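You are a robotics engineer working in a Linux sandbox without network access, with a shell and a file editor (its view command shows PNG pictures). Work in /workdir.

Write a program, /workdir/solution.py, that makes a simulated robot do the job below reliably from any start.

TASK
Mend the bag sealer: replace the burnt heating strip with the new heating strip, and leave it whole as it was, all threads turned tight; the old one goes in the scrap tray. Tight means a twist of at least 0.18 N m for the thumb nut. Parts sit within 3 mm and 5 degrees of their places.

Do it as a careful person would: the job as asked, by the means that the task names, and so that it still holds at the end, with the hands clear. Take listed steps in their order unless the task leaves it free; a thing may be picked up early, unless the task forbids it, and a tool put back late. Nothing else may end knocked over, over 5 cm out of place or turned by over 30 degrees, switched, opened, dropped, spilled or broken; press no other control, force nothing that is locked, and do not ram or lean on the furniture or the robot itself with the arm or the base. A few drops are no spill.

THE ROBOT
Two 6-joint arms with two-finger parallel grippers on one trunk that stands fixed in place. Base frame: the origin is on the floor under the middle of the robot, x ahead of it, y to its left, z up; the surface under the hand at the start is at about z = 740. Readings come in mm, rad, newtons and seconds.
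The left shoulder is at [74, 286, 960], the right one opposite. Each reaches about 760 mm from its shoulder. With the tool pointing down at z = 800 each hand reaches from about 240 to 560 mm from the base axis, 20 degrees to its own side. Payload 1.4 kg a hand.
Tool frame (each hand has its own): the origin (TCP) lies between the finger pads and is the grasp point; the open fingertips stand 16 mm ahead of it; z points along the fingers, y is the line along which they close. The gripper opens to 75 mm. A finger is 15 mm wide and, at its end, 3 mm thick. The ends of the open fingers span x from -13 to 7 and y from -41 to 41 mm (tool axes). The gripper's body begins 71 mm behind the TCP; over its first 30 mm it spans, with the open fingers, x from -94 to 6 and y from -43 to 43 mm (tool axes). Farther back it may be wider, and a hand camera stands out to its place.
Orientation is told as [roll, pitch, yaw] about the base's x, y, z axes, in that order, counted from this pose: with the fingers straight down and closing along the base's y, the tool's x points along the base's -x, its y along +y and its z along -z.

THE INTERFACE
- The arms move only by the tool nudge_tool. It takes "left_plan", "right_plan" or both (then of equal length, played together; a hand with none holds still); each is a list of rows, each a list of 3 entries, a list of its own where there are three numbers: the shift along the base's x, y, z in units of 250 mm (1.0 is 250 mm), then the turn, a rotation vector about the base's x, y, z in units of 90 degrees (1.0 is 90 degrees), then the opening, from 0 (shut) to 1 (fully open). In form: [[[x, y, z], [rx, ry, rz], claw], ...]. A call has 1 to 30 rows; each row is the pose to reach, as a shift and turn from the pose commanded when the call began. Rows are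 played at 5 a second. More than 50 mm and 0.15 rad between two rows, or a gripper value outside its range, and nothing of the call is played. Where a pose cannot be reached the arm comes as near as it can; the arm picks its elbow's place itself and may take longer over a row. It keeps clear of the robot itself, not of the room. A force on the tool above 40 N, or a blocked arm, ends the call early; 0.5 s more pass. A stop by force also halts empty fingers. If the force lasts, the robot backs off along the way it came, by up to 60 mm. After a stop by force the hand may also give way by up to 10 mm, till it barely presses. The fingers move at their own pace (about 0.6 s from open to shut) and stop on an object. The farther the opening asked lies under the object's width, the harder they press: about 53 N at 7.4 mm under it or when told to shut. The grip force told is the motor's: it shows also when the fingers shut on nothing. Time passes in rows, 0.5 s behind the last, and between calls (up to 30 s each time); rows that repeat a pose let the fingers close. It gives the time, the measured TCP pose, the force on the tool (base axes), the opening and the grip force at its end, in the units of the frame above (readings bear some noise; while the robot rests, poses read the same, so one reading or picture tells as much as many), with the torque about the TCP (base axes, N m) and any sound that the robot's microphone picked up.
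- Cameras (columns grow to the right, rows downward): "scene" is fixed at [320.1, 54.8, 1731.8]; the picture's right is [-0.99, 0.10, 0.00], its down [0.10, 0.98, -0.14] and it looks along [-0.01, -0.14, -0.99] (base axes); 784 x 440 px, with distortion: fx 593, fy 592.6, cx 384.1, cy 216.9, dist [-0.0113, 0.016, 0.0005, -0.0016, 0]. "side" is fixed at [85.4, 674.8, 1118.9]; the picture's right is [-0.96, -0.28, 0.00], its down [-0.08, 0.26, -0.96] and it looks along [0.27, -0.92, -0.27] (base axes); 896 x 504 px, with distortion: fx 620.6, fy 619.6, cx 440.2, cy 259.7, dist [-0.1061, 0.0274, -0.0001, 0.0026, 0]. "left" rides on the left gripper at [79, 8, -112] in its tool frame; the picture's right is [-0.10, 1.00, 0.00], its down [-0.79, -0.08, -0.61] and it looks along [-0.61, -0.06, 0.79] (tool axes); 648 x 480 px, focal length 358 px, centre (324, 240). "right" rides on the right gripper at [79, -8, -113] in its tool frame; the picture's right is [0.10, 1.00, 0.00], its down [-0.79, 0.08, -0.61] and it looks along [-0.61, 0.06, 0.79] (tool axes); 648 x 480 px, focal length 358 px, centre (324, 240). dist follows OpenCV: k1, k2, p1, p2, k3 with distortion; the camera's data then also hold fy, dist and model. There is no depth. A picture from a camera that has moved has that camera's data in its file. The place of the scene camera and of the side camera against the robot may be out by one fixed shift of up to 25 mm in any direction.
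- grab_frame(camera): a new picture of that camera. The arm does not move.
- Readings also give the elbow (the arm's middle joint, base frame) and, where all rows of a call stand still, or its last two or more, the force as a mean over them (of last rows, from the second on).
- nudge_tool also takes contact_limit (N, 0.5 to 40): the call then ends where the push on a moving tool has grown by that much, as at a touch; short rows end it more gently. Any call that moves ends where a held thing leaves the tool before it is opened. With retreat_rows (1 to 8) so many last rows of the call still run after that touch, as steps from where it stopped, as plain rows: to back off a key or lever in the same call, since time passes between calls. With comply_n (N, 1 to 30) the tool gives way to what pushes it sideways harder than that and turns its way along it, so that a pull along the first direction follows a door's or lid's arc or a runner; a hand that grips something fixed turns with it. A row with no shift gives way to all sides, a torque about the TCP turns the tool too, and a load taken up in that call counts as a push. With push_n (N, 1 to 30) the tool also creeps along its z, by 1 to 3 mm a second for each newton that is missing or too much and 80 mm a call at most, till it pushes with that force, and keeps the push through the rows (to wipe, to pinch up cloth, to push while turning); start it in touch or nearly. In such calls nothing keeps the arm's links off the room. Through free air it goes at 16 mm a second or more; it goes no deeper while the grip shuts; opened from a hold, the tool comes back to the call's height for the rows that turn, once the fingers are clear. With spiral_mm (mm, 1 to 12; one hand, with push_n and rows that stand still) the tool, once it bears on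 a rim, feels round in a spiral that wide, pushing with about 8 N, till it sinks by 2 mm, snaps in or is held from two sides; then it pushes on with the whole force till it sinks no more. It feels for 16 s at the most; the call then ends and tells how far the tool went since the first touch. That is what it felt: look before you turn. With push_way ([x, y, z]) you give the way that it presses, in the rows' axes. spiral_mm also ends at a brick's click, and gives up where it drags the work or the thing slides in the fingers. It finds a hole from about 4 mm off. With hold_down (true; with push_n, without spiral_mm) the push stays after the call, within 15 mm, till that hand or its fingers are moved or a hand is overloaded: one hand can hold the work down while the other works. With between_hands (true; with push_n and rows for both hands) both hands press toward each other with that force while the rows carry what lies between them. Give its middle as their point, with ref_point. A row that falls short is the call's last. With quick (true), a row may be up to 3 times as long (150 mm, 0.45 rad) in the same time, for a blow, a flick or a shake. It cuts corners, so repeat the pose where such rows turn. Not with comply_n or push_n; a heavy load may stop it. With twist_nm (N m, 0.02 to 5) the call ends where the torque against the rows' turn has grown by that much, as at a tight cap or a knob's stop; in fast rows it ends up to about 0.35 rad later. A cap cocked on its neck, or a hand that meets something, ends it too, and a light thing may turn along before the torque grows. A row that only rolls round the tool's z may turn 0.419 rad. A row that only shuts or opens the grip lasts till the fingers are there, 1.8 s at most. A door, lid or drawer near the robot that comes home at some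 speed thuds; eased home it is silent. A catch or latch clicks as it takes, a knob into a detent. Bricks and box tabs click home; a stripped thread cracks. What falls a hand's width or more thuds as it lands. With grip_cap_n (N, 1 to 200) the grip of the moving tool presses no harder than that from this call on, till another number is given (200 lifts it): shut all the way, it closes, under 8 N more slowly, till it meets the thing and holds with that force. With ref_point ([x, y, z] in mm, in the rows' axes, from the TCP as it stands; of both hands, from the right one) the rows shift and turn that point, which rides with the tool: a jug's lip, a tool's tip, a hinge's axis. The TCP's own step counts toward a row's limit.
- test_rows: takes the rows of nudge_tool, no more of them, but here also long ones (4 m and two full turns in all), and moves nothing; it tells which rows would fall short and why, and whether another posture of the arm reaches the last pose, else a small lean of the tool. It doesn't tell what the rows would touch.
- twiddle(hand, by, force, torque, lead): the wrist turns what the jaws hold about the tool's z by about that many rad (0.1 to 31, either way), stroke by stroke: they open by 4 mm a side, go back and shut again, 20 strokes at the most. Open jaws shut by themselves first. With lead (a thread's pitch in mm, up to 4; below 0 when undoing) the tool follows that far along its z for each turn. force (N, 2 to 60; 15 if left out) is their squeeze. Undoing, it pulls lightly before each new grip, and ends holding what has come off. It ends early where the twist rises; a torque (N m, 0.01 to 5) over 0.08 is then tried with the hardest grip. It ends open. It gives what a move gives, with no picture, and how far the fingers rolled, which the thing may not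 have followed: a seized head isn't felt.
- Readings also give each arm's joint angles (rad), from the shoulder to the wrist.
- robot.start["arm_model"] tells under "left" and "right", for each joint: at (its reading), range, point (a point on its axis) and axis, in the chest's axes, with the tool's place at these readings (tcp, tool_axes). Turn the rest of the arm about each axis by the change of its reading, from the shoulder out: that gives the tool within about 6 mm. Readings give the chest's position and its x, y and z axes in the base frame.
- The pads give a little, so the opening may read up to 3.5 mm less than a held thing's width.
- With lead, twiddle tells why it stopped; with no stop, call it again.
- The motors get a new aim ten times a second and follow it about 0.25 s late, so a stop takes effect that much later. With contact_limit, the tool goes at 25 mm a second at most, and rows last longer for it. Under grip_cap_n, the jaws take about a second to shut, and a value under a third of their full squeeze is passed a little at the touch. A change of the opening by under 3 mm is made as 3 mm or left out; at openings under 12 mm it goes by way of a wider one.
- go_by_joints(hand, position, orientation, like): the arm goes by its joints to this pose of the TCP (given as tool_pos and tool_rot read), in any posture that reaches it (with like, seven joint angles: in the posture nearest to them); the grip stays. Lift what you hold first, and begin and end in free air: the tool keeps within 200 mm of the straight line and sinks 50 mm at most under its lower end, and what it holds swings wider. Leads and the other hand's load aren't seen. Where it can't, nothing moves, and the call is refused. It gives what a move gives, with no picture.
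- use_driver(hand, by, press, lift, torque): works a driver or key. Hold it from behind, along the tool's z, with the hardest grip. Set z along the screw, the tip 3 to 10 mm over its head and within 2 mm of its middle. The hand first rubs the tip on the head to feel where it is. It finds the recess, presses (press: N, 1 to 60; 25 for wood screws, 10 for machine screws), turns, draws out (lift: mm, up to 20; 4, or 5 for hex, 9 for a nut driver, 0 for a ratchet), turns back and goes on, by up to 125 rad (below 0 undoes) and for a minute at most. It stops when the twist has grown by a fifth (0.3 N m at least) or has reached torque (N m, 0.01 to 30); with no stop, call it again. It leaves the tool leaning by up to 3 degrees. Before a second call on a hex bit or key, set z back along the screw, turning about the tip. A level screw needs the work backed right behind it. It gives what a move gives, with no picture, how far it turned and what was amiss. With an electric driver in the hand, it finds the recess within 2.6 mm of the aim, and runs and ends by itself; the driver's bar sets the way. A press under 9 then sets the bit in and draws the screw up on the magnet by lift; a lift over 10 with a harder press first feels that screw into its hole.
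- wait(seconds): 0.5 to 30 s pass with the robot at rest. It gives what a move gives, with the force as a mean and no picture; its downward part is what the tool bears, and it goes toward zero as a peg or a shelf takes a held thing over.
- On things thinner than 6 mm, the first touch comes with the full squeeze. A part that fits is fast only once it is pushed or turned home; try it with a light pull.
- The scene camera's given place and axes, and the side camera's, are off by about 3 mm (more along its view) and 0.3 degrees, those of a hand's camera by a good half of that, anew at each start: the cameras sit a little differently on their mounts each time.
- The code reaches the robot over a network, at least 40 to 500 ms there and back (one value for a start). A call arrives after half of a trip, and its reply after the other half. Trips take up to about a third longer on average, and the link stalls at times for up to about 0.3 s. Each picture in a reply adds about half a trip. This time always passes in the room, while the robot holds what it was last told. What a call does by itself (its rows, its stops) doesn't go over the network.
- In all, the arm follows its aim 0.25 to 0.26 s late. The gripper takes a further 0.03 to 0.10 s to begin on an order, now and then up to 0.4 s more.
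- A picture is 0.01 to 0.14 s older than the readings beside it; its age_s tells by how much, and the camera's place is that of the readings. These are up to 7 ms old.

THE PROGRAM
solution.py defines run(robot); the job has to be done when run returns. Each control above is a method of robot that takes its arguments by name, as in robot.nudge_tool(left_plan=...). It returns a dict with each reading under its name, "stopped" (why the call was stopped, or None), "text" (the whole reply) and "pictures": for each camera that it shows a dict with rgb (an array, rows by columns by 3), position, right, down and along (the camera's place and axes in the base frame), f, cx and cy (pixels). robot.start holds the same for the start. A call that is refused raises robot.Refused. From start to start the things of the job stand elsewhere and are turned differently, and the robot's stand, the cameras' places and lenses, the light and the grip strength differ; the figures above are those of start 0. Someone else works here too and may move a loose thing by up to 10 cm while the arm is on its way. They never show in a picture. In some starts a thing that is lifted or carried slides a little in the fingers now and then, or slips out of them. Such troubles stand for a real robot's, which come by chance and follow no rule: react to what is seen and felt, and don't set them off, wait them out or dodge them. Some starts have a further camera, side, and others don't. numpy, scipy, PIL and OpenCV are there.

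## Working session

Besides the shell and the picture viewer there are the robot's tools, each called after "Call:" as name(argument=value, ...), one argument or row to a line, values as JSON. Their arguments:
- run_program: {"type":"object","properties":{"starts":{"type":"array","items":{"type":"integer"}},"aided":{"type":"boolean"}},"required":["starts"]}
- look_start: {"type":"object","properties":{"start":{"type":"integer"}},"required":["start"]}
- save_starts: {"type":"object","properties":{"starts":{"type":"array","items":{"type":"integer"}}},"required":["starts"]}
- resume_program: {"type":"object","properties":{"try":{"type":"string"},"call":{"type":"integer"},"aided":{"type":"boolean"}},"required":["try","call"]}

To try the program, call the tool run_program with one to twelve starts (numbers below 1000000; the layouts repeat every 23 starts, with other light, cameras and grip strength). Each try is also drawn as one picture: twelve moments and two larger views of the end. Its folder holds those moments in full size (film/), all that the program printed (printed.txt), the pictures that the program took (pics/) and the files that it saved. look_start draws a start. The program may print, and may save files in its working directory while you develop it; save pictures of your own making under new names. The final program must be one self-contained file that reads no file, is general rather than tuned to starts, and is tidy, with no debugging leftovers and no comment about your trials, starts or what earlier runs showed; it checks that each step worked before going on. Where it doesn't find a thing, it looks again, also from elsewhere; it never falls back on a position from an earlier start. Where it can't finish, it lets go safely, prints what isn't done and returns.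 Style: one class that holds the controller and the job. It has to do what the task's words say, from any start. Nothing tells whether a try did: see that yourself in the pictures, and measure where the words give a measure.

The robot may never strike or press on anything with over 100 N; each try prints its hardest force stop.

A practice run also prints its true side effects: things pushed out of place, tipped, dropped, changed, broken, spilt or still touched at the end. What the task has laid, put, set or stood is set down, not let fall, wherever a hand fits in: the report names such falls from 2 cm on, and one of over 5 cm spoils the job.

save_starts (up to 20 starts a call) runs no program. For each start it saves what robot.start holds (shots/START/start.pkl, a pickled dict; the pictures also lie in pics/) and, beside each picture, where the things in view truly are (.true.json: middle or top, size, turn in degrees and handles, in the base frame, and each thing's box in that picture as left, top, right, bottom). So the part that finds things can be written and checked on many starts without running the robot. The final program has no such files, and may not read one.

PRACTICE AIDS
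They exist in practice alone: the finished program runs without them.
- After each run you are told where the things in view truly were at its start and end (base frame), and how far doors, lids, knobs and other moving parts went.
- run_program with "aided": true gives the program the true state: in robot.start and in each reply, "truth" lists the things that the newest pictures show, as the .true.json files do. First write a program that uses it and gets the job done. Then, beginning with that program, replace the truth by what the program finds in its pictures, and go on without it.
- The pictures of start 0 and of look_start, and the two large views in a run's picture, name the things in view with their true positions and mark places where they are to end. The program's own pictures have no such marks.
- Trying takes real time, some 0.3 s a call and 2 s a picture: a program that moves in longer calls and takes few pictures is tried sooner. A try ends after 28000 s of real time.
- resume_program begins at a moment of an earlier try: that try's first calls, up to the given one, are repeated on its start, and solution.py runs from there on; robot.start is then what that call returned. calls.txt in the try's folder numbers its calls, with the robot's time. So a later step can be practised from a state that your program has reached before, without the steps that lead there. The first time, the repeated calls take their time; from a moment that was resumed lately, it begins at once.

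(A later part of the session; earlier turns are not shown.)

```bash
cd /workdir && cat src/b_arm.py
```

```text
# ---------------------------------------------------------------- the arms

SIDE = {"left": 1, "right": -1}
OTHER = {"left": "right", "right": "left"}
TIP = np.array([2.0, 0.0, 16.0])          # the middle between the fingertips, in the tool frame
DOWN = np.diag([-1.0, 1.0, -1.0])
BODY = [(np.eye(4), (-200, -600, 600), (160, 600, 839))] + [
    (frame((60, 300 * side, 0)), (-50, -60, 0), (70, 60, 1020)) for side in (1, -1)]


def hand_pose(tip, yaw, lean=0.0, tilt=0.0):
    """The tool with its fingertips at a point; they lean away from the camera and tilt sideways (degrees)."""
    axes = turn([0, 0, yaw]) @ turn([tilt * DEG, 0, 0]) @ turn([0, -lean * DEG, 0]) @ DOWN
    return frame(tip, axes) @ frame(-TIP)


def raised(pose, height):
    return frame(height * UP) @ pose


def step_to(start, goal):
    """The shift and the turn, along and about the base's axes, from one pose to another."""
    return np.r_[goal[:3, 3] - start[:3, 3], turn_of(goal[:3, :3] @ start[:3, :3].T)]


def stepped(pose, step):
    return frame(pose[:3, 3] + step[:3], turn(step[3:]) @ pose[:3, :3])


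def between(start, goal, pace=35.0):
    """Poses on the straight way from one pose to another."""
    step = step_to(start, goal)
    count = max(1, int(np.ceil(max(np.linalg.norm(step[:3]) / pace, np.linalg.norm(step[3:]) / 0.13))))
    return [stepped(start, step * i / count) for i in range(1, count + 1)]


def linkage(hand, pose):
    """The arm at a tool pose: a point on each joint's axis, the axes, and about how many mm it keeps off its limits."""
    x, z = pose[:3, 0], pose[:3, 2]
    base, wrist = np.array([60.0, 300 * SIDE[hand], 960]), at(pose, (-43.8, 0, -166.4))
    out, across, _ = turn([0, 0, np.arctan2(*(wrist - base)[1::-1])]).T
    pitch = np.arctan2(z @ out, z[2]) % (2 * np.pi)
    shoulder, crook = base + 20 * out, wrist - 74 * (np.sin(pitch) * out + np.cos(pitch) * UP)
    stretch = np.linalg.norm(crook - shoulder)
    knee = np.arccos(np.clip((stretch ** 2 - 264 ** 2 - 252.2 ** 2) / (2 * 264 * 252.2), -1, 1))
    upper = (np.arctan2((crook - shoulder) @ out, crook[2] - 960)
             - np.arctan2(252.2 * np.sin(knee), 264 + 252.2 * np.cos(knee)))
    elbow = shoulder + 264 * (np.sin(upper) * out + np.cos(upper) * UP)
    sway = np.cos(pitch) * out - np.sin(pitch) * UP
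    roll = np.arctan2(-sway @ pose[:3, 1], sway @ x)
    ease = min(503 - stretch, 200 * min(2.7 - knee, 1.46 - abs(pitch - upper - knee - 0.24), np.arccos(abs(z @ across)) - 0.15, 1.97 - abs(roll)))
    return np.array([base, shoulder, elbow, crook, wrist, wrist]), np.array([UP, across, across, across, sway, z]), ease


def bend(hand, pose, offsets):
    """What takes a pose as the motors read it to the true one, when the joints are off by these angles."""
    points, axes, _ = linkage(hand, pose)
    whole = np.eye(4)
    for point, axis, angle in zip(points, axes, offsets):
        swing = turn(axis * angle)
        whole = whole @ frame(point - swing @ point, swing)
    return whole


def arm_balls(hand, pose, opening):
    """Balls (x, y, z, radius) that fill the hand and the arm."""
    finger = np.array([(2, -2, 10, 5), (0, 4, -12, 9), (-25, 2, -14, 7), (0, 12, -32, 11), (-48, 5, -32, 9),
                       (0, 21, -52, 13), (-45, 14, -55, 13), (-84, 6, -55, 12)], float) + (0, opening / 2, 0, 0)
    half = np.vstack([finger, (0, 31, -80, 18), (-84, 31, -80, 18)])
    balls = np.vstack([half, half * (1, -1, 1, 1), (79, 0, -112, 34), (35, 0, -112, 15), (-44, 0, -110, 40)])
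    balls[:, :3] = at(pose, balls[:, :3])
    (_, _, elbow, crook, wrist, _), axes, _ = linkage(hand, pose)
    links = [wrist, wrist - 45 * axes[4], crook - 25 * axes[4]] + [crook + (elbow - crook) * k for k in (0, 0.25, 0.5, 0.75)]
    return np.vstack([balls, np.column_stack([links, np.full(len(links), 42.0)])])


def gap(balls, blocks):
    """The least distance between balls and blocks (pose, low corner, high corner); one for each set of balls."""
    least = np.inf
    for pose, low, high in blocks:
        local = at(inv(pose), balls[..., :3])
        out = np.maximum(low - local, local - high)
        apart = np.linalg.norm(np.maximum(out, 0), axis=-1) + np.minimum(out.max(-1), 0) - balls[..., 3]
        least = np.minimum(least, apart.min(-1))
    return least
```

```bash
cd /workdir && sed -n 1,380p src/c_job.py
```

```text
# ---------------------------------------------------------------- the job

def part(title, pattern, model, half, depth, seat, catch, grips):
    """What is known of a part.

    half: half its length and width; depth: its height; seat: its place on the sealer;
    catch: how high over its seat it is when a stud begins to enter it.
    """
    is_round, radius = half[0] == half[1], max(half[1], depth / 2)
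    xs = np.linspace(radius - half[0], half[0] - radius, 1 if radius == half[0] else 12)
    return SimpleNamespace(
        title=title, model=model, pattern=pattern, round=is_round, half=half, depth=depth, seat=frame(seat),
        catch=catch, grips=grips, opening=37 if half[1] > 12 else min(2 * half[1] + 11, 32),
        hole=np.array([0 if is_round else -STUD_X, 0, -depth / 2]), balls=np.array([(x, 0, -depth / 2, radius) for x in xs]),
        hull=box((-half[0], half[0]), (-half[1], half[1]), (-depth, 0)))


def bar_grips(depth):
    """Ways to hold a bar near its hole at -x, the best first. Only level ones can set it on the studs."""
    ways = [(lean, 0) for lean in (0, 10, -10, 20, 30)] + [(0, side * tilt) for tilt in (10, 15, 20, 24, 28) for side in (1, -1)]
    return [hand_pose((40 - STUD_X, 0, 2 - depth + 0.12 * abs(tilt)), 0, lean, tilt) for lean, tilt in ways]


def attitudes(thing, material, colour):
    """The ways in which a part may lie, each described like a part: upright, on its side and on its back."""
    (a, b), c = thing.half, thing.depth / 2
    side, back = ((c, b), drum(0, a, (-c, c))[:, ::-1]), ((a, b), drum(0, a, (-c, c)))
    if not thing.round:
        side, back = ((a, c), box((-a, a), (-c, c), (-b, b))), ((a, b), box((-a, a), (-b, b), (-c, c)))
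    ways = [thing]
    for half, corners in (side, back):
        depth = np.ptp(corners[:, 2])
        grips = [hand_pose((0, 0, -depth / 2), 0, lean) @ frame((0, 0, 4)) for lean in (-10, 25, -30, 40, 10)]
        ways.append(part(thing.title, slab(material, *half, 10, thing.pattern.cell), contour_model(corners - depth / 2 * UP, colour),
                         half, depth, (0, 0, 0), 0, grips if thing.round else bar_grips(min(depth, 14))))
    return ways


def hinged(hole, tilt, yaw):
    """The turn of a part about its hole that lifts its far end and swings it sideways."""
    return frame(hole, turn([0, 0, yaw]) @ turn([0, -tilt, 0])) @ frame(-hole)


def sloped(point, yaw, slope):
    """The pose of a part whose x rises at that angle."""
    return flat(point, yaw) @ frame(axes=turn([0, -slope, 0]))


def is_tilted(tool):
    return abs(tool[2, 1]) > 7 * DEG


def lead(angle):
    return PITCH * angle / (2 * np.pi)


NUT_GRIPS = [hand_pose((-1, 0, 5 * np.sin(lean * DEG) - 10.5), 0, lean) for lean in (15, 10, 20, 25, 5, 30, 0, 35)]
PARTS = dict(
    old=part("burnt strip", PATTERNS["old"], old_strip_model, (118, 7), 9, (0, 0, 9), 21, bar_grips(9)),
    new=part("new strip", PATTERNS["new"], new_strip_model, (118, 7), 9, (0, 0, 9), 21, bar_grips(9)),
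    cover=part("strip cover", PATTERNS["cover"], cover_model, (123, 12), 11, (0, 0, 12), 12.5, bar_grips(11)),
    rear=part("rear nut", PATTERNS["nut"], nut_model, (13, 13), 14, (-STUD_X, 0, 26), 9.5, NUT_GRIPS),
    front=part("front nut", PATTERNS["nut"], nut_model, (13, 13), 14, (STUD_X, 0, 26), 9.5, NUT_GRIPS))
ATTITUDES = {name: attitudes(PARTS[name], *looks) for name, looks in dict(
    old=("burnt", DARK), new=("cream", CREAM), cover=("steel", ANY), rear=("dark", DARK), front=("dark", DARK)).items()}
NUTS = ("front", "rear")
HOME = {"left": hand_pose((230, 400, 975), 0.4), "right": hand_pose((235, -340, 975), 0)}
HOVER, OVER_STUDS = 28.0, 42.0
BACK = frame((0, 0, -50))    # a tool pose drawn back from what it holds
SINK = 12.0                  # how far a hole is sent down over the top of its stud
TIGHT = 0.33                 # N m; well over the twist asked, since friction blurs the reading
TRAYS = ("spares", "scrap")
TRAY_WALLS = [((-160, y - 2, -4), (160, y + 2, 12)) for y in (-53, 53)] + [((x - 2, -55, -4), (x + 2, 55, 12)) for x in (-158, 158)]


class Setback(Exception):
    """A step went wrong and can be tried again."""


class Mender:
    """The controller and the job."""

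    def __init__(self, robot):
        self.robot, self.state = robot, robot.start
        self.opening = dict(left=75.0, right=75.0)
        self.sent = {hand: self.reading(hand) for hand in SIDE}    # the reading that the last command stands for
        self.camera = {hand: inv(self.reading(hand)) @ make_view(robot.start["pictures"][hand]).pose for hand in SIDE}
        self.mount = {hand: np.zeros(3) for hand in SIDE}    # how far each hand's camera sits from its given place
        self.shift = np.zeros(3)                             # the same for the scene camera
        # Each arm's joint offsets, then the sealer's x, y and yaw, with their covariance.
        self.belief = np.zeros(15)
        self.doubt = np.diag(np.r_[np.tile([1.2, 1.5, 1.8, 2.5, 1.5, 3.0], 2) * DEG, 25, 25, DEG] ** 2)
        self.parts = dict(PARTS)                             # each part in its present attitude
        self.lying = {}                                      # poses of the trays and of the loose parts
        self.fitted = {"old": 0.0, "cover": 0.0, "rear": 0.0, "front": 0.0}    # each one's height over its seat
        self.tight = set()                                   # the nuts that have been put back and tightened
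        self.held = None
        self.stray = None                                    # a part that has slipped and lies where it fell
        self.last = {}                                       # where each loose part was last seen or held
        self.searched = []                                   # where a close look didn't find the fallen part
        self.reserved = {}                                   # spots kept free for bars that are still on the sealer
        self.overviews = []
        self.surveyed = False
        self.tries = 0                                       # how often the present step has gone wrong

    # ------------------------------------------------------------ where the hands and the things are

    def reading(self, hand):
        return frame(self.state[f"{hand}_tool_pos"], Rotation.from_euler("xyz", self.state[f"{hand}_tool_rot"]).as_matrix() @ DOWN)

    def bent(self, hand, reading, belief=None):
        first = 0 if hand == "left" else 6
        return bend(hand, reading, (self.belief if belief is None else belief)[first:first + 6])

    def tool(self, hand):
        reading = self.reading(hand)
        return self.bent(hand, reading) @ reading

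    def aim(self, hand):
        return self.bent(hand, self.sent[hand]) @ self.sent[hand]

    def as_read(self, hand, pose):
        return inv(self.bent(hand, inv(self.bent(hand, pose)) @ pose)) @ pose

    def sealer(self, belief=None):
        x, y, yaw = (self.belief if belief is None else belief)[12:]
        return flat((x, y, TABLE + RAIL), yaw)

    def place_of(self, name):
        return raised(self.sealer() @ self.parts[name].seat, self.fitted[name]) if name in self.fitted else self.lying[name]

    def sealer_blocks(self):
        sealer = self.sealer()
        return [(sealer, (-188, -43, -RAIL), (132, 43, -2)), (sealer, (-110, 0, -65), (60, 54, -25)),
                (sealer, (-194, -32, 0), (-152, 32, 50)),
                (sealer @ frame((-172, 0, 37), turn([0, 40 * DEG, 0])), (-340, -26, -24), (0, 26, 26))]

    def blocks(self, but=(), studs=False):
        """What stands in the way, the table first, apart from the parts named."""
        parts = [name for name in [*self.fitted, *self.lying] if name in PARTS and name not in but]
        return ([(np.eye(4), (0, -900, 0), (1000, 900, TABLE - 2))] + self.sealer_blocks()
                + [(self.place_of(name), self.parts[name].hull[0], self.parts[name].hull[-1]) for name in parts]
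                + [(self.lying[tray], low, high) for tray in TRAYS if tray in self.lying for low, high in TRAY_WALLS]
                + [(self.sealer(), (x - 3, -3, 0), (x + 3, 3, STUD_TOP)) for x in (-STUD_X, STUD_X) if studs])

    def room(self, hand, pose, opening, blocks):
        """How far the arm keeps from the things at a pose; below 0 also where it can't get."""
        ease = linkage(hand, pose)[2]
        if ease < -25:
            return ease
        reading = self.as_read(hand, pose)
        ease = min(linkage(hand, reading)[2], gap(arm_balls(hand, reading, opening)[:-5], BODY))
        return ease if ease < 0 else gap(arm_balls(hand, pose, opening), blocks)

    # ------------------------------------------------------------ moving

    def play(self, hand, poses, openings=None, touching=False, **options):
        """Take a hand through poses, five a second. Returns why the robot stopped, if it did.

        What the hand falls short in free air is made up for from the next move on: wholly after a
        long move, where it is sag, and in part after a short one, where it is mostly friction.
        """
        openings = np.broadcast_to(self.opening[hand] if openings is None else openings, len(poses))
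        self.opening[hand] = float(openings[-1])
        for first in range(0, len(poses), 22):
            sent, aims = self.sent[hand], [self.as_read(hand, pose) for pose in poses[first:first + 22]]
            steps = [step_to(sent, aim) for aim in aims]
            rows = [[(step[:3] / 250).tolist(), (step[3:] / (90 * DEG)).tolist(), float(opening) / 75]
                    for step, opening in zip(steps, openings[first:])]
            try:
                self.state = self.robot.nudge_tool(**{f"{hand}_plan": rows}, **options)
            except self.robot.Refused as refusal:
                raise Setback(f"the {hand} arm refused a move: {refusal}") from refusal
            share = np.r_[np.full(3, min(1, 0.4 + np.linalg.norm(steps[-1][:3]) / 120)), 1, 1, 1]
            share = 1 if self.state["stopped"] else 0 if touching else share
            self.sent[hand] = stepped(aims[-1], share * step_to(aims[-1], self.reading(hand)))
            if self.state["stopped"]:
                break
        self.check_grip()
        return self.state["stopped"]

    def check_grip(self):
        if self.held and self.state[f"{self.held.hand}_grip_width"] < 2 * self.parts[self.held.name].half[1] - 6.5:
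            self.last[self.held.name] = self.tool(self.held.hand) @ self.held.pose
            self.stray, self.held = self.held.name, None
            self.lying.pop(self.stray, None)
            raise Setback(f"the {self.parts[self.stray].title} slipped out of the fingers")

    def go(self, hand, pose, opening=None, step=35.0, **options):
        return self.play(hand, between(self.aim(hand), pose, step) + [pose], opening, **options)

    def off(self, hand, pose):
        """From the fingertips to where they would be at a pose."""
        return at(pose, TIP) - at(self.tool(hand), TIP)

    def settle(self, hand, pose, within, opening=None, step=12.0):
        for _ in range(4):
            self.go(hand, pose, opening, step)
            if np.linalg.norm(self.off(hand, pose)[:2]) < within:
                break

    def set_fingers(self, hand, opening):
        self.play(hand, [self.aim(hand)] * 3, opening, True)

    def rise(self, hand, height, step):
        """Raise a hand from where it is; close to the robot's body, also away from that."""
        tool = self.tool(hand)
        self.go(hand, frame((0.5 * height * (tool[0, 3] < 205), 0, height)) @ tool, step=step)

    def aloft(self, hand, pose):
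        """The pose lifted over the sealer, and drawn in as far as the arm needs for that."""
        pose = raised(pose, max(0, TABLE + RAIL + 70 - at(pose, TIP)[2]))
        inward = np.array([60, 300 * SIDE[hand], pose[2, 3]]) - pose[:3, 3]
        ways = [frame(inward * k / np.linalg.norm(inward)) @ pose for k in range(0, 120, 10)]
        return next((way for way in ways if linkage(hand, self.as_read(hand, way))[2] > 0), pose)

    def route(self, hand, start, goal, opening, held):
        """The shortest way through free air that has room, else the roomiest one, as poses; or None."""
        blocks = self.blocks([held.name] if held else [], True)

        def room(pose):
            least = self.room(hand, pose, opening, blocks)
            if held:
                balls = self.parts[held.name].balls.copy()
                balls[:, :3] = at(pose @ held.pose, balls[:, :3])
                least = min(least, gap(balls, blocks + BODY) + 4)
            return least

        def wanted(pose):
            """The hand strays by a centimetre on its way, but hardly when it goes straight up or down."""
            return min(22, *(there + 0.6 * np.linalg.norm(step_to(end, pose) * (1, 1, 0, 60, 60, 60)) for end, there in ends))

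        hubs = [hand_pose((x, y, 930), yaw) for x, y in ((310, 150 * SIDE[hand]), (300, 300 * SIDE[hand]), (330, 0), self.belief[12:14])
                for yaw in (-0.5 * SIDE[hand], yaw_of(goal) + np.pi, yaw_of(start) + np.pi)]
        up, over, ends = self.aloft(hand, start), self.aloft(hand, goal), [(end, room(end) - 2) for end in (start, goal)]
        best = (-np.inf, None)
        for stops in [[goal], [up, goal], [over, goal], [up, over, goal]] + [[up, hub, over, goal] for hub in hubs]:
            legs = list(zip([start] + stops, stops))
            rooms = np.array([(room(pose), wanted(pose)) for leg in legs for pose in between(*leg, 15)])
            spare = (rooms[:, 0] - rooms[:, 1]).min()
            if rooms[:, 0].min() > min(0, ends[0][1]) and spare > best[0] + 1:
                best = spare, [pose for leg in legs for pose in between(*leg) + [leg[1]]]
            if best[0] >= 0:
                break
        return best[1]

    def travel(self, hand, goal, opening=None, alone=True):
        """Take a hand to a pose through free air; alone, once the other one is out of the way."""
        other = OTHER[hand]
        if alone and np.linalg.norm(self.off(other, HOME[other])) > 30:
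            self.travel(other, HOME[other], alone=False)
        if opening and opening < self.opening[hand] - 10:
            self.set_fingers(hand, opening)
        held = self.held if self.held and self.held.hand == hand else None
        width = 2 * self.parts[held.name].half[1] if held else max(self.opening[hand], opening or 0)
        poses = self.route(hand, self.aim(hand), goal, width, held)
        if not poses:
            raise Setback(f"no free way for the {hand} hand")
        if self.play(hand, poses, opening) or np.linalg.norm(self.off(hand, goal)) > 20:
            raise Setback(f"the {hand} arm was stopped on its way")

    def lower(self, hand, pose):
        """Go down to a pose, pressing with a few newtons at most. Returns how far above it the hand came to rest."""
        extra = 0
        for _ in range(3):
            self.go(hand, raised(pose, -extra), step=4.0, touching=True, contact_limit=15)
            above = -self.off(hand, pose)[2]
            if above < 1.8 or extra >= 8:
                break
            extra = min(8, extra + above)
        return above

    # ------------------------------------------------------------ seeing

    def look(self, hand):
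        view = make_view(self.robot.grab_frame(camera=hand)["pictures"][hand])
        view.hand, view.reading = hand, view.pose @ inv(self.camera[hand])
        self.aim_view(view)
        view.blind |= shade(view, [at(view.tool, hull) for hull in finger_hulls(self.state[f"{hand}_grip_width"])], 3)
        return view

    def aim_view(self, view):
        view.tool = self.bent(view.hand, view.reading) @ view.reading
        view.pose = view.tool @ frame(self.mount[view.hand]) @ self.camera[view.hand]

    def find_mount(self, hand):
        """Measure how the hand's camera sits, by where it sees the open fingertips."""
        view = make_view(self.robot.grab_frame(camera=hand)["pictures"][hand])
        view.pose = self.camera[hand]
        found = locate(view, finger_model(self.state[f"{hand}_grip_width"]), np.eye(4), (2, 2, 2, 0.01, 0.01, 0.01), span=4)
        if found.share > 0.3:
            self.mount[hand] = -found.pose[:3, 3]

    def sealer_edges(self):
        bar = next((name for name in ("cover", "new", "old") if name in self.fitted), None)
        return sealer_model(bar, {end: 26 + self.fitted[name] if name in self.fitted else None
                                  for end, name in ((-1, "rear"), (1, "front"))}, "old" in self.fitted)

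    def see_sealer(self, view, span=8):
        """Find the sealer in a hand's view and learn the arm's offsets from it. Returns its pose as that view has it."""
        guess, hand = self.sealer(), view.hand
        about = np.array([np.clip(at(inv(guess), view.tool[:3, 3])[0], -STUD_X, STUD_X), 0, 0])
        few_edges = "cover" in self.fitted and "old" not in self.fitted
        spread = (15, 15, 0.5, 0.2, 0.2, 4) if few_edges else (15, 15, 6, 3, 3, 4)
        found = locate(view, self.sealer_edges(), guess, spread, about, span, span // 5)
        if found.share < 0.6:
            if span < 30:
                return self.see_sealer(view, 32)
            raise Setback("the sealer isn't where it was")
        as_read = inv(self.bent(hand, view.reading)) @ found.pose

        def miss(belief):
            seen = self.bent(hand, view.reading, belief) @ as_read
            return twist(frame(-about) @ inv(self.sealer(belief)) @ seen @ frame(about))

        now = miss(self.belief)
        slopes = np.column_stack([(miss(self.belief + 1e-5 * e) - now) / 1e-5 for e in np.eye(15)])
        noise = found.doubt + np.diag(np.r_[0.6, 0.6, 0.8, np.full(3, 0.25 * DEG)] ** 2)
        self.doubt += np.diag(np.r_[np.full(12, 0.03 * DEG), 0.2, 0.2, 0.05 * DEG] ** 2)
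        if now @ np.linalg.solve(slopes @ self.doubt @ slopes.T + noise, now) > 30:
            self.doubt[12:, 12:] += np.diag([20, 20, 5 * DEG]) ** 2
        gain = self.doubt @ slopes.T @ np.linalg.inv(slopes @ self.doubt @ slopes.T + noise)
        self.belief -= gain @ now
        self.doubt -= gain @ slopes @ self.doubt
        self.aim_view(view)
        return self.bent(hand, view.reading) @ as_read

    def match_part(self, view, name, guess, span):
        """Fit a part that lies near the guess, by the end that is under the hand.

        A fallen one may lie aslant. The bare outline of a toppled one tells little of its
        distance, so it is kept at the height and slope of the guess.
        """
        thing = self.parts[name]
        about = (min(0, 28 - thing.half[0]), 0, 0)
        spin, swing = (0.01, 0) if thing.round else (5, span // 4) if about[0] else (90, 3 * span)
        slack = (8, 10, 5) if name == self.stray else (2.5, 0.6, 0.6)
        found = locate(view, thing.model, guess, (15, 15, *slack, spin), about, span, swing)
        if thing is not PARTS[name]:
            pose, eye = guess @ flat((0, 0, 0), yaw_of(found.pose) - yaw_of(guess)), view.pose[:3, 3]
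            ray, offset = at(found.pose, about) - eye, at(pose, about) - eye
            found.pose = frame(ray * offset[2] / ray[2] - offset) @ pose
        return found

    def see_part(self, view, name, guess):
        for span in (8, 30):
            found = self.match_part(view, name, guess, span)
            if found.share > 0.6:
                return found.pose
        raise Setback(f"the {self.parts[name].title} isn't where it was")

    def see_held(self, view):
        """Measure how the part sits in the fingers, and hide it from what else is sought in the view.

        It is taken to sit about as it was grasped, unless a pose further from that fits clearly better.
        Tells whether it was found.
        """
        held, thing = self.held, self.parts[self.held.name]
        guess, about = view.tool @ held.grasped, at(inv(held.grasped), TIP)
        priors = ([(1.5, 0.6, 1, 1, 1.5, 0.01), (6, 0.8, 5, 2, 15, 0.01)] if thing.round else
                  [(3, 0.5, 1.5, 1.5, 1.2, 0.3), (15, 0.6, 4, 2, 10, 0.6)])
        found, slid = (locate(view, thing.model, guess, spread, about, 2 * spread[0]) for spread in priors)
        if slid.share > max(found.share + 0.1, 0.55):
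            found, held.grasped = slid, inv(view.tool) @ slid.pose
        if found.share > 0.45:
            held.pose = inv(view.tool) @ found.pose
        view.blind |= shade(view, [at(view.tool @ held.pose, drum(0, 13, (-14, 0)) if thing.round else thing.hull)])
        return found.share > 0.45

    def look_at(self, end, height=45, swing=0, inward=0):
        """A view of the sealer's front or rear end, by the hand on that side."""
        hand, nut = "left" if end == "front" else "right", at(self.sealer(), self.parts[end].seat[:3, 3])
        yaw = np.arctan2(nut[1] - 300 * SIDE[hand], nut[0] - 60)
        for back in range(inward, 200, 10):
            way = hand_pose(nut + height * UP - back * turn([0, 0, yaw])[:, 0], yaw - swing * DEG * SIDE[hand], 15)
            if self.room(hand, way, 75, self.blocks()) > 15:
                self.travel(hand, way, 75)
                return self.look(hand)
```

```bash
cd /workdir && sed -n 381,720p src/c_job.py
```

```text
        raise Setback(f"the sealer's {end} end is out of reach")

    def go_home(self):
        for hand in SIDE:
            if np.linalg.norm(self.off(hand, HOME[hand])) > 30:
                self.travel(hand, HOME[hand], alone=False)

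    def look_down(self):
        """The scene camera's view, with the arms and what they hold marked as hidden."""
        view = make_view(self.robot.grab_frame(camera="scene")["pictures"]["scene"])
        view.pose[:3, 3] += self.shift
        for hand in SIDE:
            view.blind |= shade(view, [ball[:3] + box(*[(-ball[3], ball[3])] * 3) for ball in arm_balls(hand, self.tool(hand), 75)])
        if self.held:
            view.blind |= shade(view, [at(self.tool(self.held.hand) @ self.held.pose, self.parts[self.held.name].hull)])
        return view

    def other_views(self, moving):
        """Further views of the table: the scene camera's again and, if they may move, the hands' from above it."""
        yield self.look_down()
        for hand in SIDE if moving else ():
            for x, y in ((270, 420), (290, 250), (290, 80), (430, 250), (430, 80), (400, -80)):
                station = hand_pose((x, y * SIDE[hand], 930), np.arctan2((y - 300) * SIDE[hand], x - 60), 20)
                if self.room(hand, station, 75, self.blocks()) > 25:
                    self.travel(hand, station, 75)
                    yield self.look(hand)

    def spot_sealer(self, view):
        """The sealer's pose in a view of the table, or None."""
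        for place in search(view, PATTERNS["sealer"], TABLE + RAIL, (450, -100), (200, 280), np.arange(0, 360, 4) * DEG):
            found = locate(view, self.sealer_edges(), place, (10, 10, 12, 0.3, 0.3, 3), span=10, swing=3)
            if found.share > 0.4:
                return found.pose
        return None

    def spot_tray(self, view, name):
        """A tray's pose in a view of the table, or None."""
        places = search(view, PATTERNS[name], TABLE + 12, (370, 0), (230, 420), np.arange(0, 180, 2) * DEG)
        return raised(places[0], -8) if places else None

    def tray_moved(self, name):
        """Whether a tray's colour shows beside the place where it was."""
        tray = self.lying[name]
        places, maps, seen = top_view(self.look_down(), TABLE + 10, tray[:2, 3], 300, 5)
        beyond = (abs(at(inv(tray), places)[..., :2]) - (160, 55)).max(-1)
        return (maps[PATTERNS[name].zones[0][0]] * seen)[(beyond > 12) & (beyond < 110)].sum() * 5 ** 2 > 1000

    def floor_at(self, point):
        """The height of what a loose part lies on there."""
        trays = [self.lying[name] for name in TRAYS if name in self.lying]
        return TABLE + 4 * any(np.all(abs(at(inv(tray), point)[:2]) < (160, 55)) for tray in trays)

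    def rest(self, name, pose):
        """How a loose part comes to lie at about that pose, on whatever is under it."""
        thing = self.parts[name]
        xs = np.linspace(-1, 1, 61) * (1 if thing.round else thing.half[0])
        points = at(pose, np.outer(xs, (1, 0, 0)))
        tops = np.full(len(xs), self.floor_at(pose[:3, 3]))
        for block, low, high in self.blocks([name]):
            local = at(inv(block), points)[:, :2]
            under = np.all((local > low[:2]) & (local < high[:2]), axis=1) & (block[2, 2] > 0.99)
            tops[under] = np.maximum(tops[under], block[2, 3] + high[2])
        slope = 0 if thing.round else min(np.linspace(-0.6, 0.6, 121), key=lambda slope: (tops - slope * xs).max())
        return sloped((*pose[:2, 3], (tops - slope * xs).max()), yaw_of(pose), np.arctan(slope)) @ frame(thing.depth * UP)

    def spot_part(self, view, name):
        """A loose part's pose in a view of the table, or None; of several like it, the one nearest to where it was.

        One that has fallen may also lean on the sealer or lie on it, and needn't be upright.
        """
        fallen = name == self.stray
        others = [at(self.place_of(other), thing.hull) for other, thing in self.parts.items()
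                  if other in self.lying or other in self.fitted and thing.round] + self.searched * fallen
        body = [at(pose, box(*zip(low, high))) for pose, low, high in self.sealer_blocks()]
        candidates = []
        for thing, height in product(ATTITUDES[name], (2, RAIL / 2, RAIL + 5)) if fallen else [(self.parts[name], 2)]:
            self.parts[name] = thing
            hidden = shade(view, others + body[0 if height == 2 else 2:], 0)
            open_view = SimpleNamespace(**{**vars(view), "blind": view.blind | hidden})
            for place in search(open_view, thing.pattern, TABLE + height + thing.depth, (370, -30), (220, 430),
                                [0] if thing.round else np.arange(0, 180, max(2, 200 // thing.half[0])) * DEG):
                guess = self.rest(name, place)
                if abs(guess[2, 3] - place[2, 3]) < 25:
                    found = locate(open_view, thing.model, guess, (5, 5, 0.5, 0.1, 0.1, 2), span=6, swing=0 if thing.round else 2)
                    share = found.share * min(1, 2.5 * found.visible)
                    if share > (0.6 if thing.round else 0.55 - 0.05 * min(self.tries, 4)):
                        distance = np.linalg.norm((found.pose - self.last.get(name, found.pose))[:2, 3])
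                        candidates.append((share + 0.3 * (thing is PARTS[name]) - 0.12 * np.log(10 + distance), thing, found.pose))
        _, self.parts[name], pose = max(candidates, default=(0, thing, None), key=lambda entry: entry[0])
        return pose

    def seek(self, title, spot, moving=True):
        """A thing's pose, from the first view in which that function spots it."""
        for view in chain(self.overviews, self.other_views(moving)):
            pose = spot(view)
            if pose is not None:
                return pose
        self.searched = []
        raise Setback(f"the {title} isn't to be seen")

    def look_over(self):
        """With both hands out of the way, take each camera's view of the table. Returns the sealer's pose there."""
        self.go_home()
        self.overviews = [self.look_down()] + [self.look(hand) for hand in SIDE]
        return self.seek("sealer", self.spot_sealer, False)

    def find_things(self):
        """Find the trays and the parts on the table anew, and the sealer if it has moved."""
        seen = self.look_over()
        change = np.r_[seen[:2, 3], wrap(yaw_of(seen) - self.belief[14])] - np.r_[self.belief[12:14], 0]
        if np.hypot(*change[:2]) > 8 or abs(change[2]) > 2.5 * DEG:
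            self.belief[12:] += change
            self.doubt[12:, 12:] += np.diag([5, 5, DEG]) ** 2
        for name in TRAYS:
            self.lying[name] = self.seek(f"{name} tray", lambda view: self.spot_tray(view, name))
        for name in sorted(PARTS.keys() - self.fitted.keys(), key=lambda name: (name == self.stray, name)):
            if name in self.lying:
                self.last[name] = self.lying.pop(name)
            self.lying[name] = self.seek(self.parts[name].title, lambda view: self.spot_part(view, name))
        if self.stray in NUTS and np.linalg.norm((inv(self.sealer() @ self.parts[self.stray].seat) @ self.lying[self.stray])[:3, 3]) < 9:
            del self.lying[self.stray]
            self.fitted[self.stray], self.stray = THREAD, None

    def survey(self):
        """Find the things, and learn how the cameras and the arms are off."""
        for hand in SIDE:
            self.play(hand, between(self.tool(hand), HOME[hand]) + [HOME[hand]], 75)
            self.find_mount(hand)
        seen = self.look_over()
        self.belief[12:] = *seen[:2, 3], yaw_of(seen)
        for end in NUTS:
            self.see_sealer(self.look_at(end, 70, 0, 30), 32)
            self.see_sealer(self.look_at(end, 45, 35), 32)
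        self.shift += self.sealer()[:3, 3] - self.look_over()[:3, 3]
        self.find_things()
        self.surveyed = True

    # ------------------------------------------------------------ planning

    def hover(self, name, pose):
        """How high a part has to be over that pose to be carried freely."""
        return OVER_STUDS if pose[2, 3] > TABLE + RAIL and not self.parts[name].round else HOVER

    def room_at_part(self, hand, name, pose, grip, opening):
        """The room that a hand has around a part and above it, the table apart."""
        blocks = self.blocks(PARTS if pose[2, 3] > TABLE + RAIL else [name], name == self.stray)[1:]
        room = self.room(hand, pose @ grip, opening, blocks)
        return room if room < 0 else min(room, self.room(hand, raised(pose @ grip, self.hover(name, pose)), opening, blocks))

    def way_to_hold(self, hand, name, pose, grip, margin=1.5):
        """Of the equal turns of a part at that pose, a roomy one in which the hand can hold it with that grip, or None."""
        ways, best = [pose @ flat((0, 0, 0), np.pi * k) for k in (0, 1)], None
        if self.parts[name].round:
            yaw = np.arctan2(pose[1, 3] - 300 * SIDE[hand], pose[0, 3] - 60)
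            ways = [flat(pose[:3, 3], yaw + k * DEG) for k in (0, 25, -25, 50, -50, 75, -75)]
        for way in ways:
            room = self.room_at_part(hand, name, way, grip, self.parts[name].opening)
            if room > margin:
                best, margin = way, room
                if room > 12:
                    break
        return best

    def holds(self, name, poses, grips):
        """Each (hand, grip, pose) by which a part can be held at one of the poses."""
        first = self.tries // 2 % len(grips)
        for grip in grips[first:] + grips[:first]:
            for hand in ("right", "left"):
                way = next((way for way in (self.way_to_hold(hand, name, pose, grip) for pose in poses) if way is not None), None)
                if way is not None:
                    yield SimpleNamespace(hand=hand, grip=grip, pose=way)

    def free_spots(self, name, near):
        """Places on the table or in the spares tray where a part can lie with room around it, the nearest first."""
        thing = self.parts[name]
        tops = [top_view(view, TABLE, (390, -65), (240, 540), 5) for view in self.overviews]
        places = tops[0][0]
        bare = np.any([(maps["table"] + maps["green"] > 0.5) & seen for _, maps, seen in tops], axis=0) & (places[..., 0] < 565)
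        clear = cv2.distanceTransform(cv2.morphologyEx(bare.astype(np.uint8), cv2.MORPH_CLOSE, np.ones((3, 3), np.uint8)), cv2.DIST_L2, 3) * 5
        yaws = [0] if thing.round else yaw_of(self.sealer()) + np.arange(-90, 90, 15) * DEG
        points = places[::3, ::3][clear[::3, ::3] > 20] + thing.depth * UP
        poses = np.repeat([flat((0, 0, 0), yaw) for yaw in yaws], len(points), axis=0)
        poses[:, :3, 3] = np.tile(points, (len(yaws), 1))
        balls = np.tile(thing.balls, (len(poses), 1, 1))
        balls[..., :3] = thing.balls[:, :3] @ poses[:, :3, :3].transpose(0, 2, 1) + poses[:, None, :3, 3]
        cells = (balls[..., 1::-1] - places[0, 0, 1::-1]) / 5
        taken = {other: pose for other, pose in self.reserved.items() if other in self.fitted} | self.lying
        barred = [(self.sealer(), (-460, -50, -RAIL), (-150, 50, 0)), (self.lying["scrap"], (-160, -55, -4), (160, 55, 12))] + [
            (pose, self.parts[other].hull[0] - 10, self.parts[other].hull[-1] + 10) for other, pose in taken.items() if other in PARTS and other != name]
        free = np.minimum(gap(balls, self.blocks([name])[1:] + barred + BODY), sample(clear, cells).min(1) - thing.half[1])
        cost = np.linalg.norm(poses[:, :2, 3] - near[:2, 3], axis=1) - 5 * np.minimum(free, 35) - 60 * abs(poses[:, :3, 0] @ near[:3, 0])
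        return (raised(poses[i], self.floor_at(poses[i, :3, 3]) - TABLE) for i in np.argsort(cost) if free[i] > 12)

    def can_carry(self, name, take, pose):
        """Whether there is a free way from above where a part is taken to above that pose."""
        start, held = raised(take.pose @ take.grip, self.hover(name, take.pose)), SimpleNamespace(name=name, pose=inv(take.grip))
        return bool(self.route(take.hand, start, raised(pose @ take.grip, HOVER), 24, held))

    def way_to_park(self, name, takes, then=None):
        """A free spot and the one of the ways to take the part that can put it there.

        then: ways to hold it, one of which must be able to take it from that spot.
        """
        def within_reach(spot, hold):
            return all(self.way_to_hold(hold.hand, name, frame(shift) @ spot, hold.grip) is not None
                       for shift in box((-6, 6), (-6, 6), (0,)))

        for margin, take in product((9, 1.5), takes):
            for spot in self.free_spots(name, take.pose):
                way = self.way_to_hold(take.hand, name, spot, take.grip, margin)
                if (way is not None and self.room(take.hand, raised(way @ take.grip, 60), 32, self.blocks()) > 20
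                        and any(within_reach(spot, hold) for hold in then or [take]) and self.can_carry(name, take, way)):
                    return take, way
        raise Setback(f"no place to put the {self.parts[name].title} down")

    def ways_to_goal(self, name):
        """The ways to hold a part where it is to end: the burnt strip in the scrap tray, the others on the sealer."""
        if name in NUTS:
            return [self.plan_turning(name)]
        if name == "old":
            spots = [self.lying["scrap"] @ flat((x, y, self.parts[name].depth), yaw * DEG)
                     for x, y, yaw in ((0, 0, 0), (0, 20, 0), (0, -20, 0), (0, 0, 10), (0, 0, -10), (20, 20, 0), (20, -20, 0), (-20, 20, 0), (-20, -20, 0))]
            return list(self.holds(name, spots, self.parts[name].grips[:5]))
        return list(self.holds(name, [self.sealer() @ self.parts[name].seat], self.parts[name].grips[:3]))

    def way_to_take(self, name, ends):
        """The first of the given ways to hold a part that can take it from where it is, and its pose then; or None."""
        ways = ((end, self.way_to_hold(end.hand, name, self.place_of(name), end.grip)) for end in ends)
        return next(((end, way) for end, way in ways if way is not None), None)

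    def way_to_move(self, name, then):
        return self.way_to_park(name, self.holds(name, [self.place_of(name)], self.parts[name].grips), then)

    def reserve_spots(self):
        """Keep spots for the cover and, if it has to change hands, the burnt strip: few places suit them."""
        self.reserved = {}
        for name in ("old", "cover"):
            if name in self.fitted and (name == "cover" or not self.way_to_take(name, self.ways_to_goal(name))):
                with suppress(Setback):
                    self.reserved[name] = self.way_to_move(name, self.ways_to_goal(name))[1]

    def plan_turning(self, name):
        """The hand, the grip and the range of yaws with which a nut is best turned on its stud."""
        seat, blocks, best = self.sealer() @ self.parts[name].seat, self.blocks(PARTS), None
        for hand in SIDE:
            ahead = np.arctan2(seat[1, 3] - 300 * SIDE[hand], seat[0, 3] - 60)
            for rank, grip in enumerate(NUT_GRIPS):
                def fits(yaw, heights):
                    return all(self.room(hand, raised(flat(seat[:3, 3], yaw) @ grip, height), 37, blocks) > 6 for height in heights)

                if not fits(ahead, (0, HOVER + THREAD)):
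                    continue
                low, high = (ahead + side * 5 * DEG * next(k for k in range(17) if k == 16 or not fits(ahead + side * (k + 1) * 5 * DEG, (2, 10 + 5 * side)))
                             for side in (-1, 1))
                score = min(high - low, 2.4) - 0.1 * rank - 0.05 * np.hypot(*(seat[:2, 3] - (60, 300 * SIDE[hand]))) / 100
                if high - low > 0.6 and (not best or score > best.score):
                    spare = max(0, high - low - 2.4) / 2
                    best = SimpleNamespace(hand=hand, grip=grip, low=low + spare, high=high - spare, score=score,
                                           pose=flat(seat[:3, 3], ahead))
        if not best:
            raise Setback(f"no hand can turn the {self.parts[name].title}")
        return best

    # ------------------------------------------------------------ taking and putting

    def opening_for(self, name, hand, pose, grip):
        """The widest opening that has room around a part. On the sealer it is one that can't take hold of the rail."""
        thing = self.parts[name]
        widest = thing.opening if is_tilted(pose @ grip) else 32 if pose[2, 3] > TABLE + RAIL and name not in NUTS else 75
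        rooms = {wide: self.room_at_part(hand, name, pose, grip, wide) for wide in thing.opening + np.array([12, 6, 0]) if wide <= widest}
        return next(wide for wide, room in rooms.items() if room > min(5, rooms[thing.opening]) - 0.5)

    def approach(self, name, take):
        """Bring the open fingers around a part, looking first. Returns the part's pose as the hand has it."""
        thing, hand, pose = self.parts[name], take.hand, take.pose
        for _ in range(3):
            opening = self.opening_for(name, hand, pose, take.grip)
            self.travel(hand, raised(pose @ take.grip, HOVER), opening)
            view = self.look(hand)
            if name in self.fitted:
                seen = raised(self.see_sealer(view) @ thing.seat, self.fitted[name])
            else:
                self.last[name] = self.lying.pop(name)
                seen = self.see_part(view, name, pose)
            turned = 0 if thing.round else wrap(2 * (yaw_of(seen) - yaw_of(pose))) / 2
            slope = 0 if thing.round or abs(seen[2, 0]) < 2.5 * DEG else np.arcsin(seen[2, 0])
            before, pose = pose, sloped(seen[:3, 3], yaw_of(pose) + turned, slope)
            if name not in self.fitted:
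                self.lying[name] = pose
            if np.linalg.norm(at(pose @ take.grip, TIP) - at(before @ take.grip, TIP)) < 7 and abs(turned) < 4 * DEG:
                break
        if not thing.round:
            tip = at(pose @ take.grip, TIP)
            pose = raised(pose, at(inv(pose), tip)[2] - at(inv(seen), tip)[2])
        self.settle(hand, raised(pose @ take.grip, thing.depth + 5), 1.8, opening)
        if self.lower(hand, pose @ take.grip) > 3:
            raise Setback(f"the fingers don't get around the {thing.title}")
        return pose

    def shut_on(self, thing, hand):
        """Shut the fingers, and tell whether they have stopped at a part's width."""
        self.set_fingers(hand, 0)
        return -5 < self.state[f"{hand}_grip_width"] - 2 * thing.half[1] < 2.5

    def grasp(self, name, hand, pose):
        """Shut the fingers on a part that lies between them at that pose.

        A tilted hand stands on its lower finger, and has to sink as they shut.
        """
        if is_tilted(self.aim(hand)):
            for _ in range(4):
                self.play(hand, [raised(self.aim(hand), -1)] * 2, self.opening[hand] - 3, True)
        if not self.shut_on(self.parts[name], hand):
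            raise Setback(f"the fingers missed the {self.parts[name].title}")
        self.hold(name, hand, pose)

    def hold(self, name, hand, pose):
        """Note that the shut fingers hold a part that was at that pose, and have drawn it to their middle."""
        held = inv(self.tool(hand)) @ pose
        if not self.parts[name].round:
            held = frame((0, 0, 0), turn([0, 0, wrap(np.pi - yaw_of(held))])) @ held
        held[1, 3] -= at(held, at(inv(held), TIP) * (0 if self.parts[name].round else (1, 0, 1)))[1]
        self.held = SimpleNamespace(name=name, hand=hand, pose=held, grasped=held)
        if name == self.stray and self.is_fit(name):
            self.stray, self.searched = None, []

    def lift(self):
        """Lift the held part clear of where it lay."""
        hand, name = self.held.hand, self.held.name
        self.lying[name] = self.place_of(name)
        self.fitted.pop(name, None)
        self.rise(hand, self.hover(name, self.lying[name]), 4.0)
        del self.lying[name]

    def put(self, pose, tray=None):
        """Set the held part down at a pose; in a tray, only if that is still there."""
        hand, name = self.held.hand, self.held.name
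        self.travel(hand, raised(pose @ inv(self.held.pose), HOVER))
        if tray and self.tray_moved(tray):
            raise Setback(f"the {tray} tray has moved")
```

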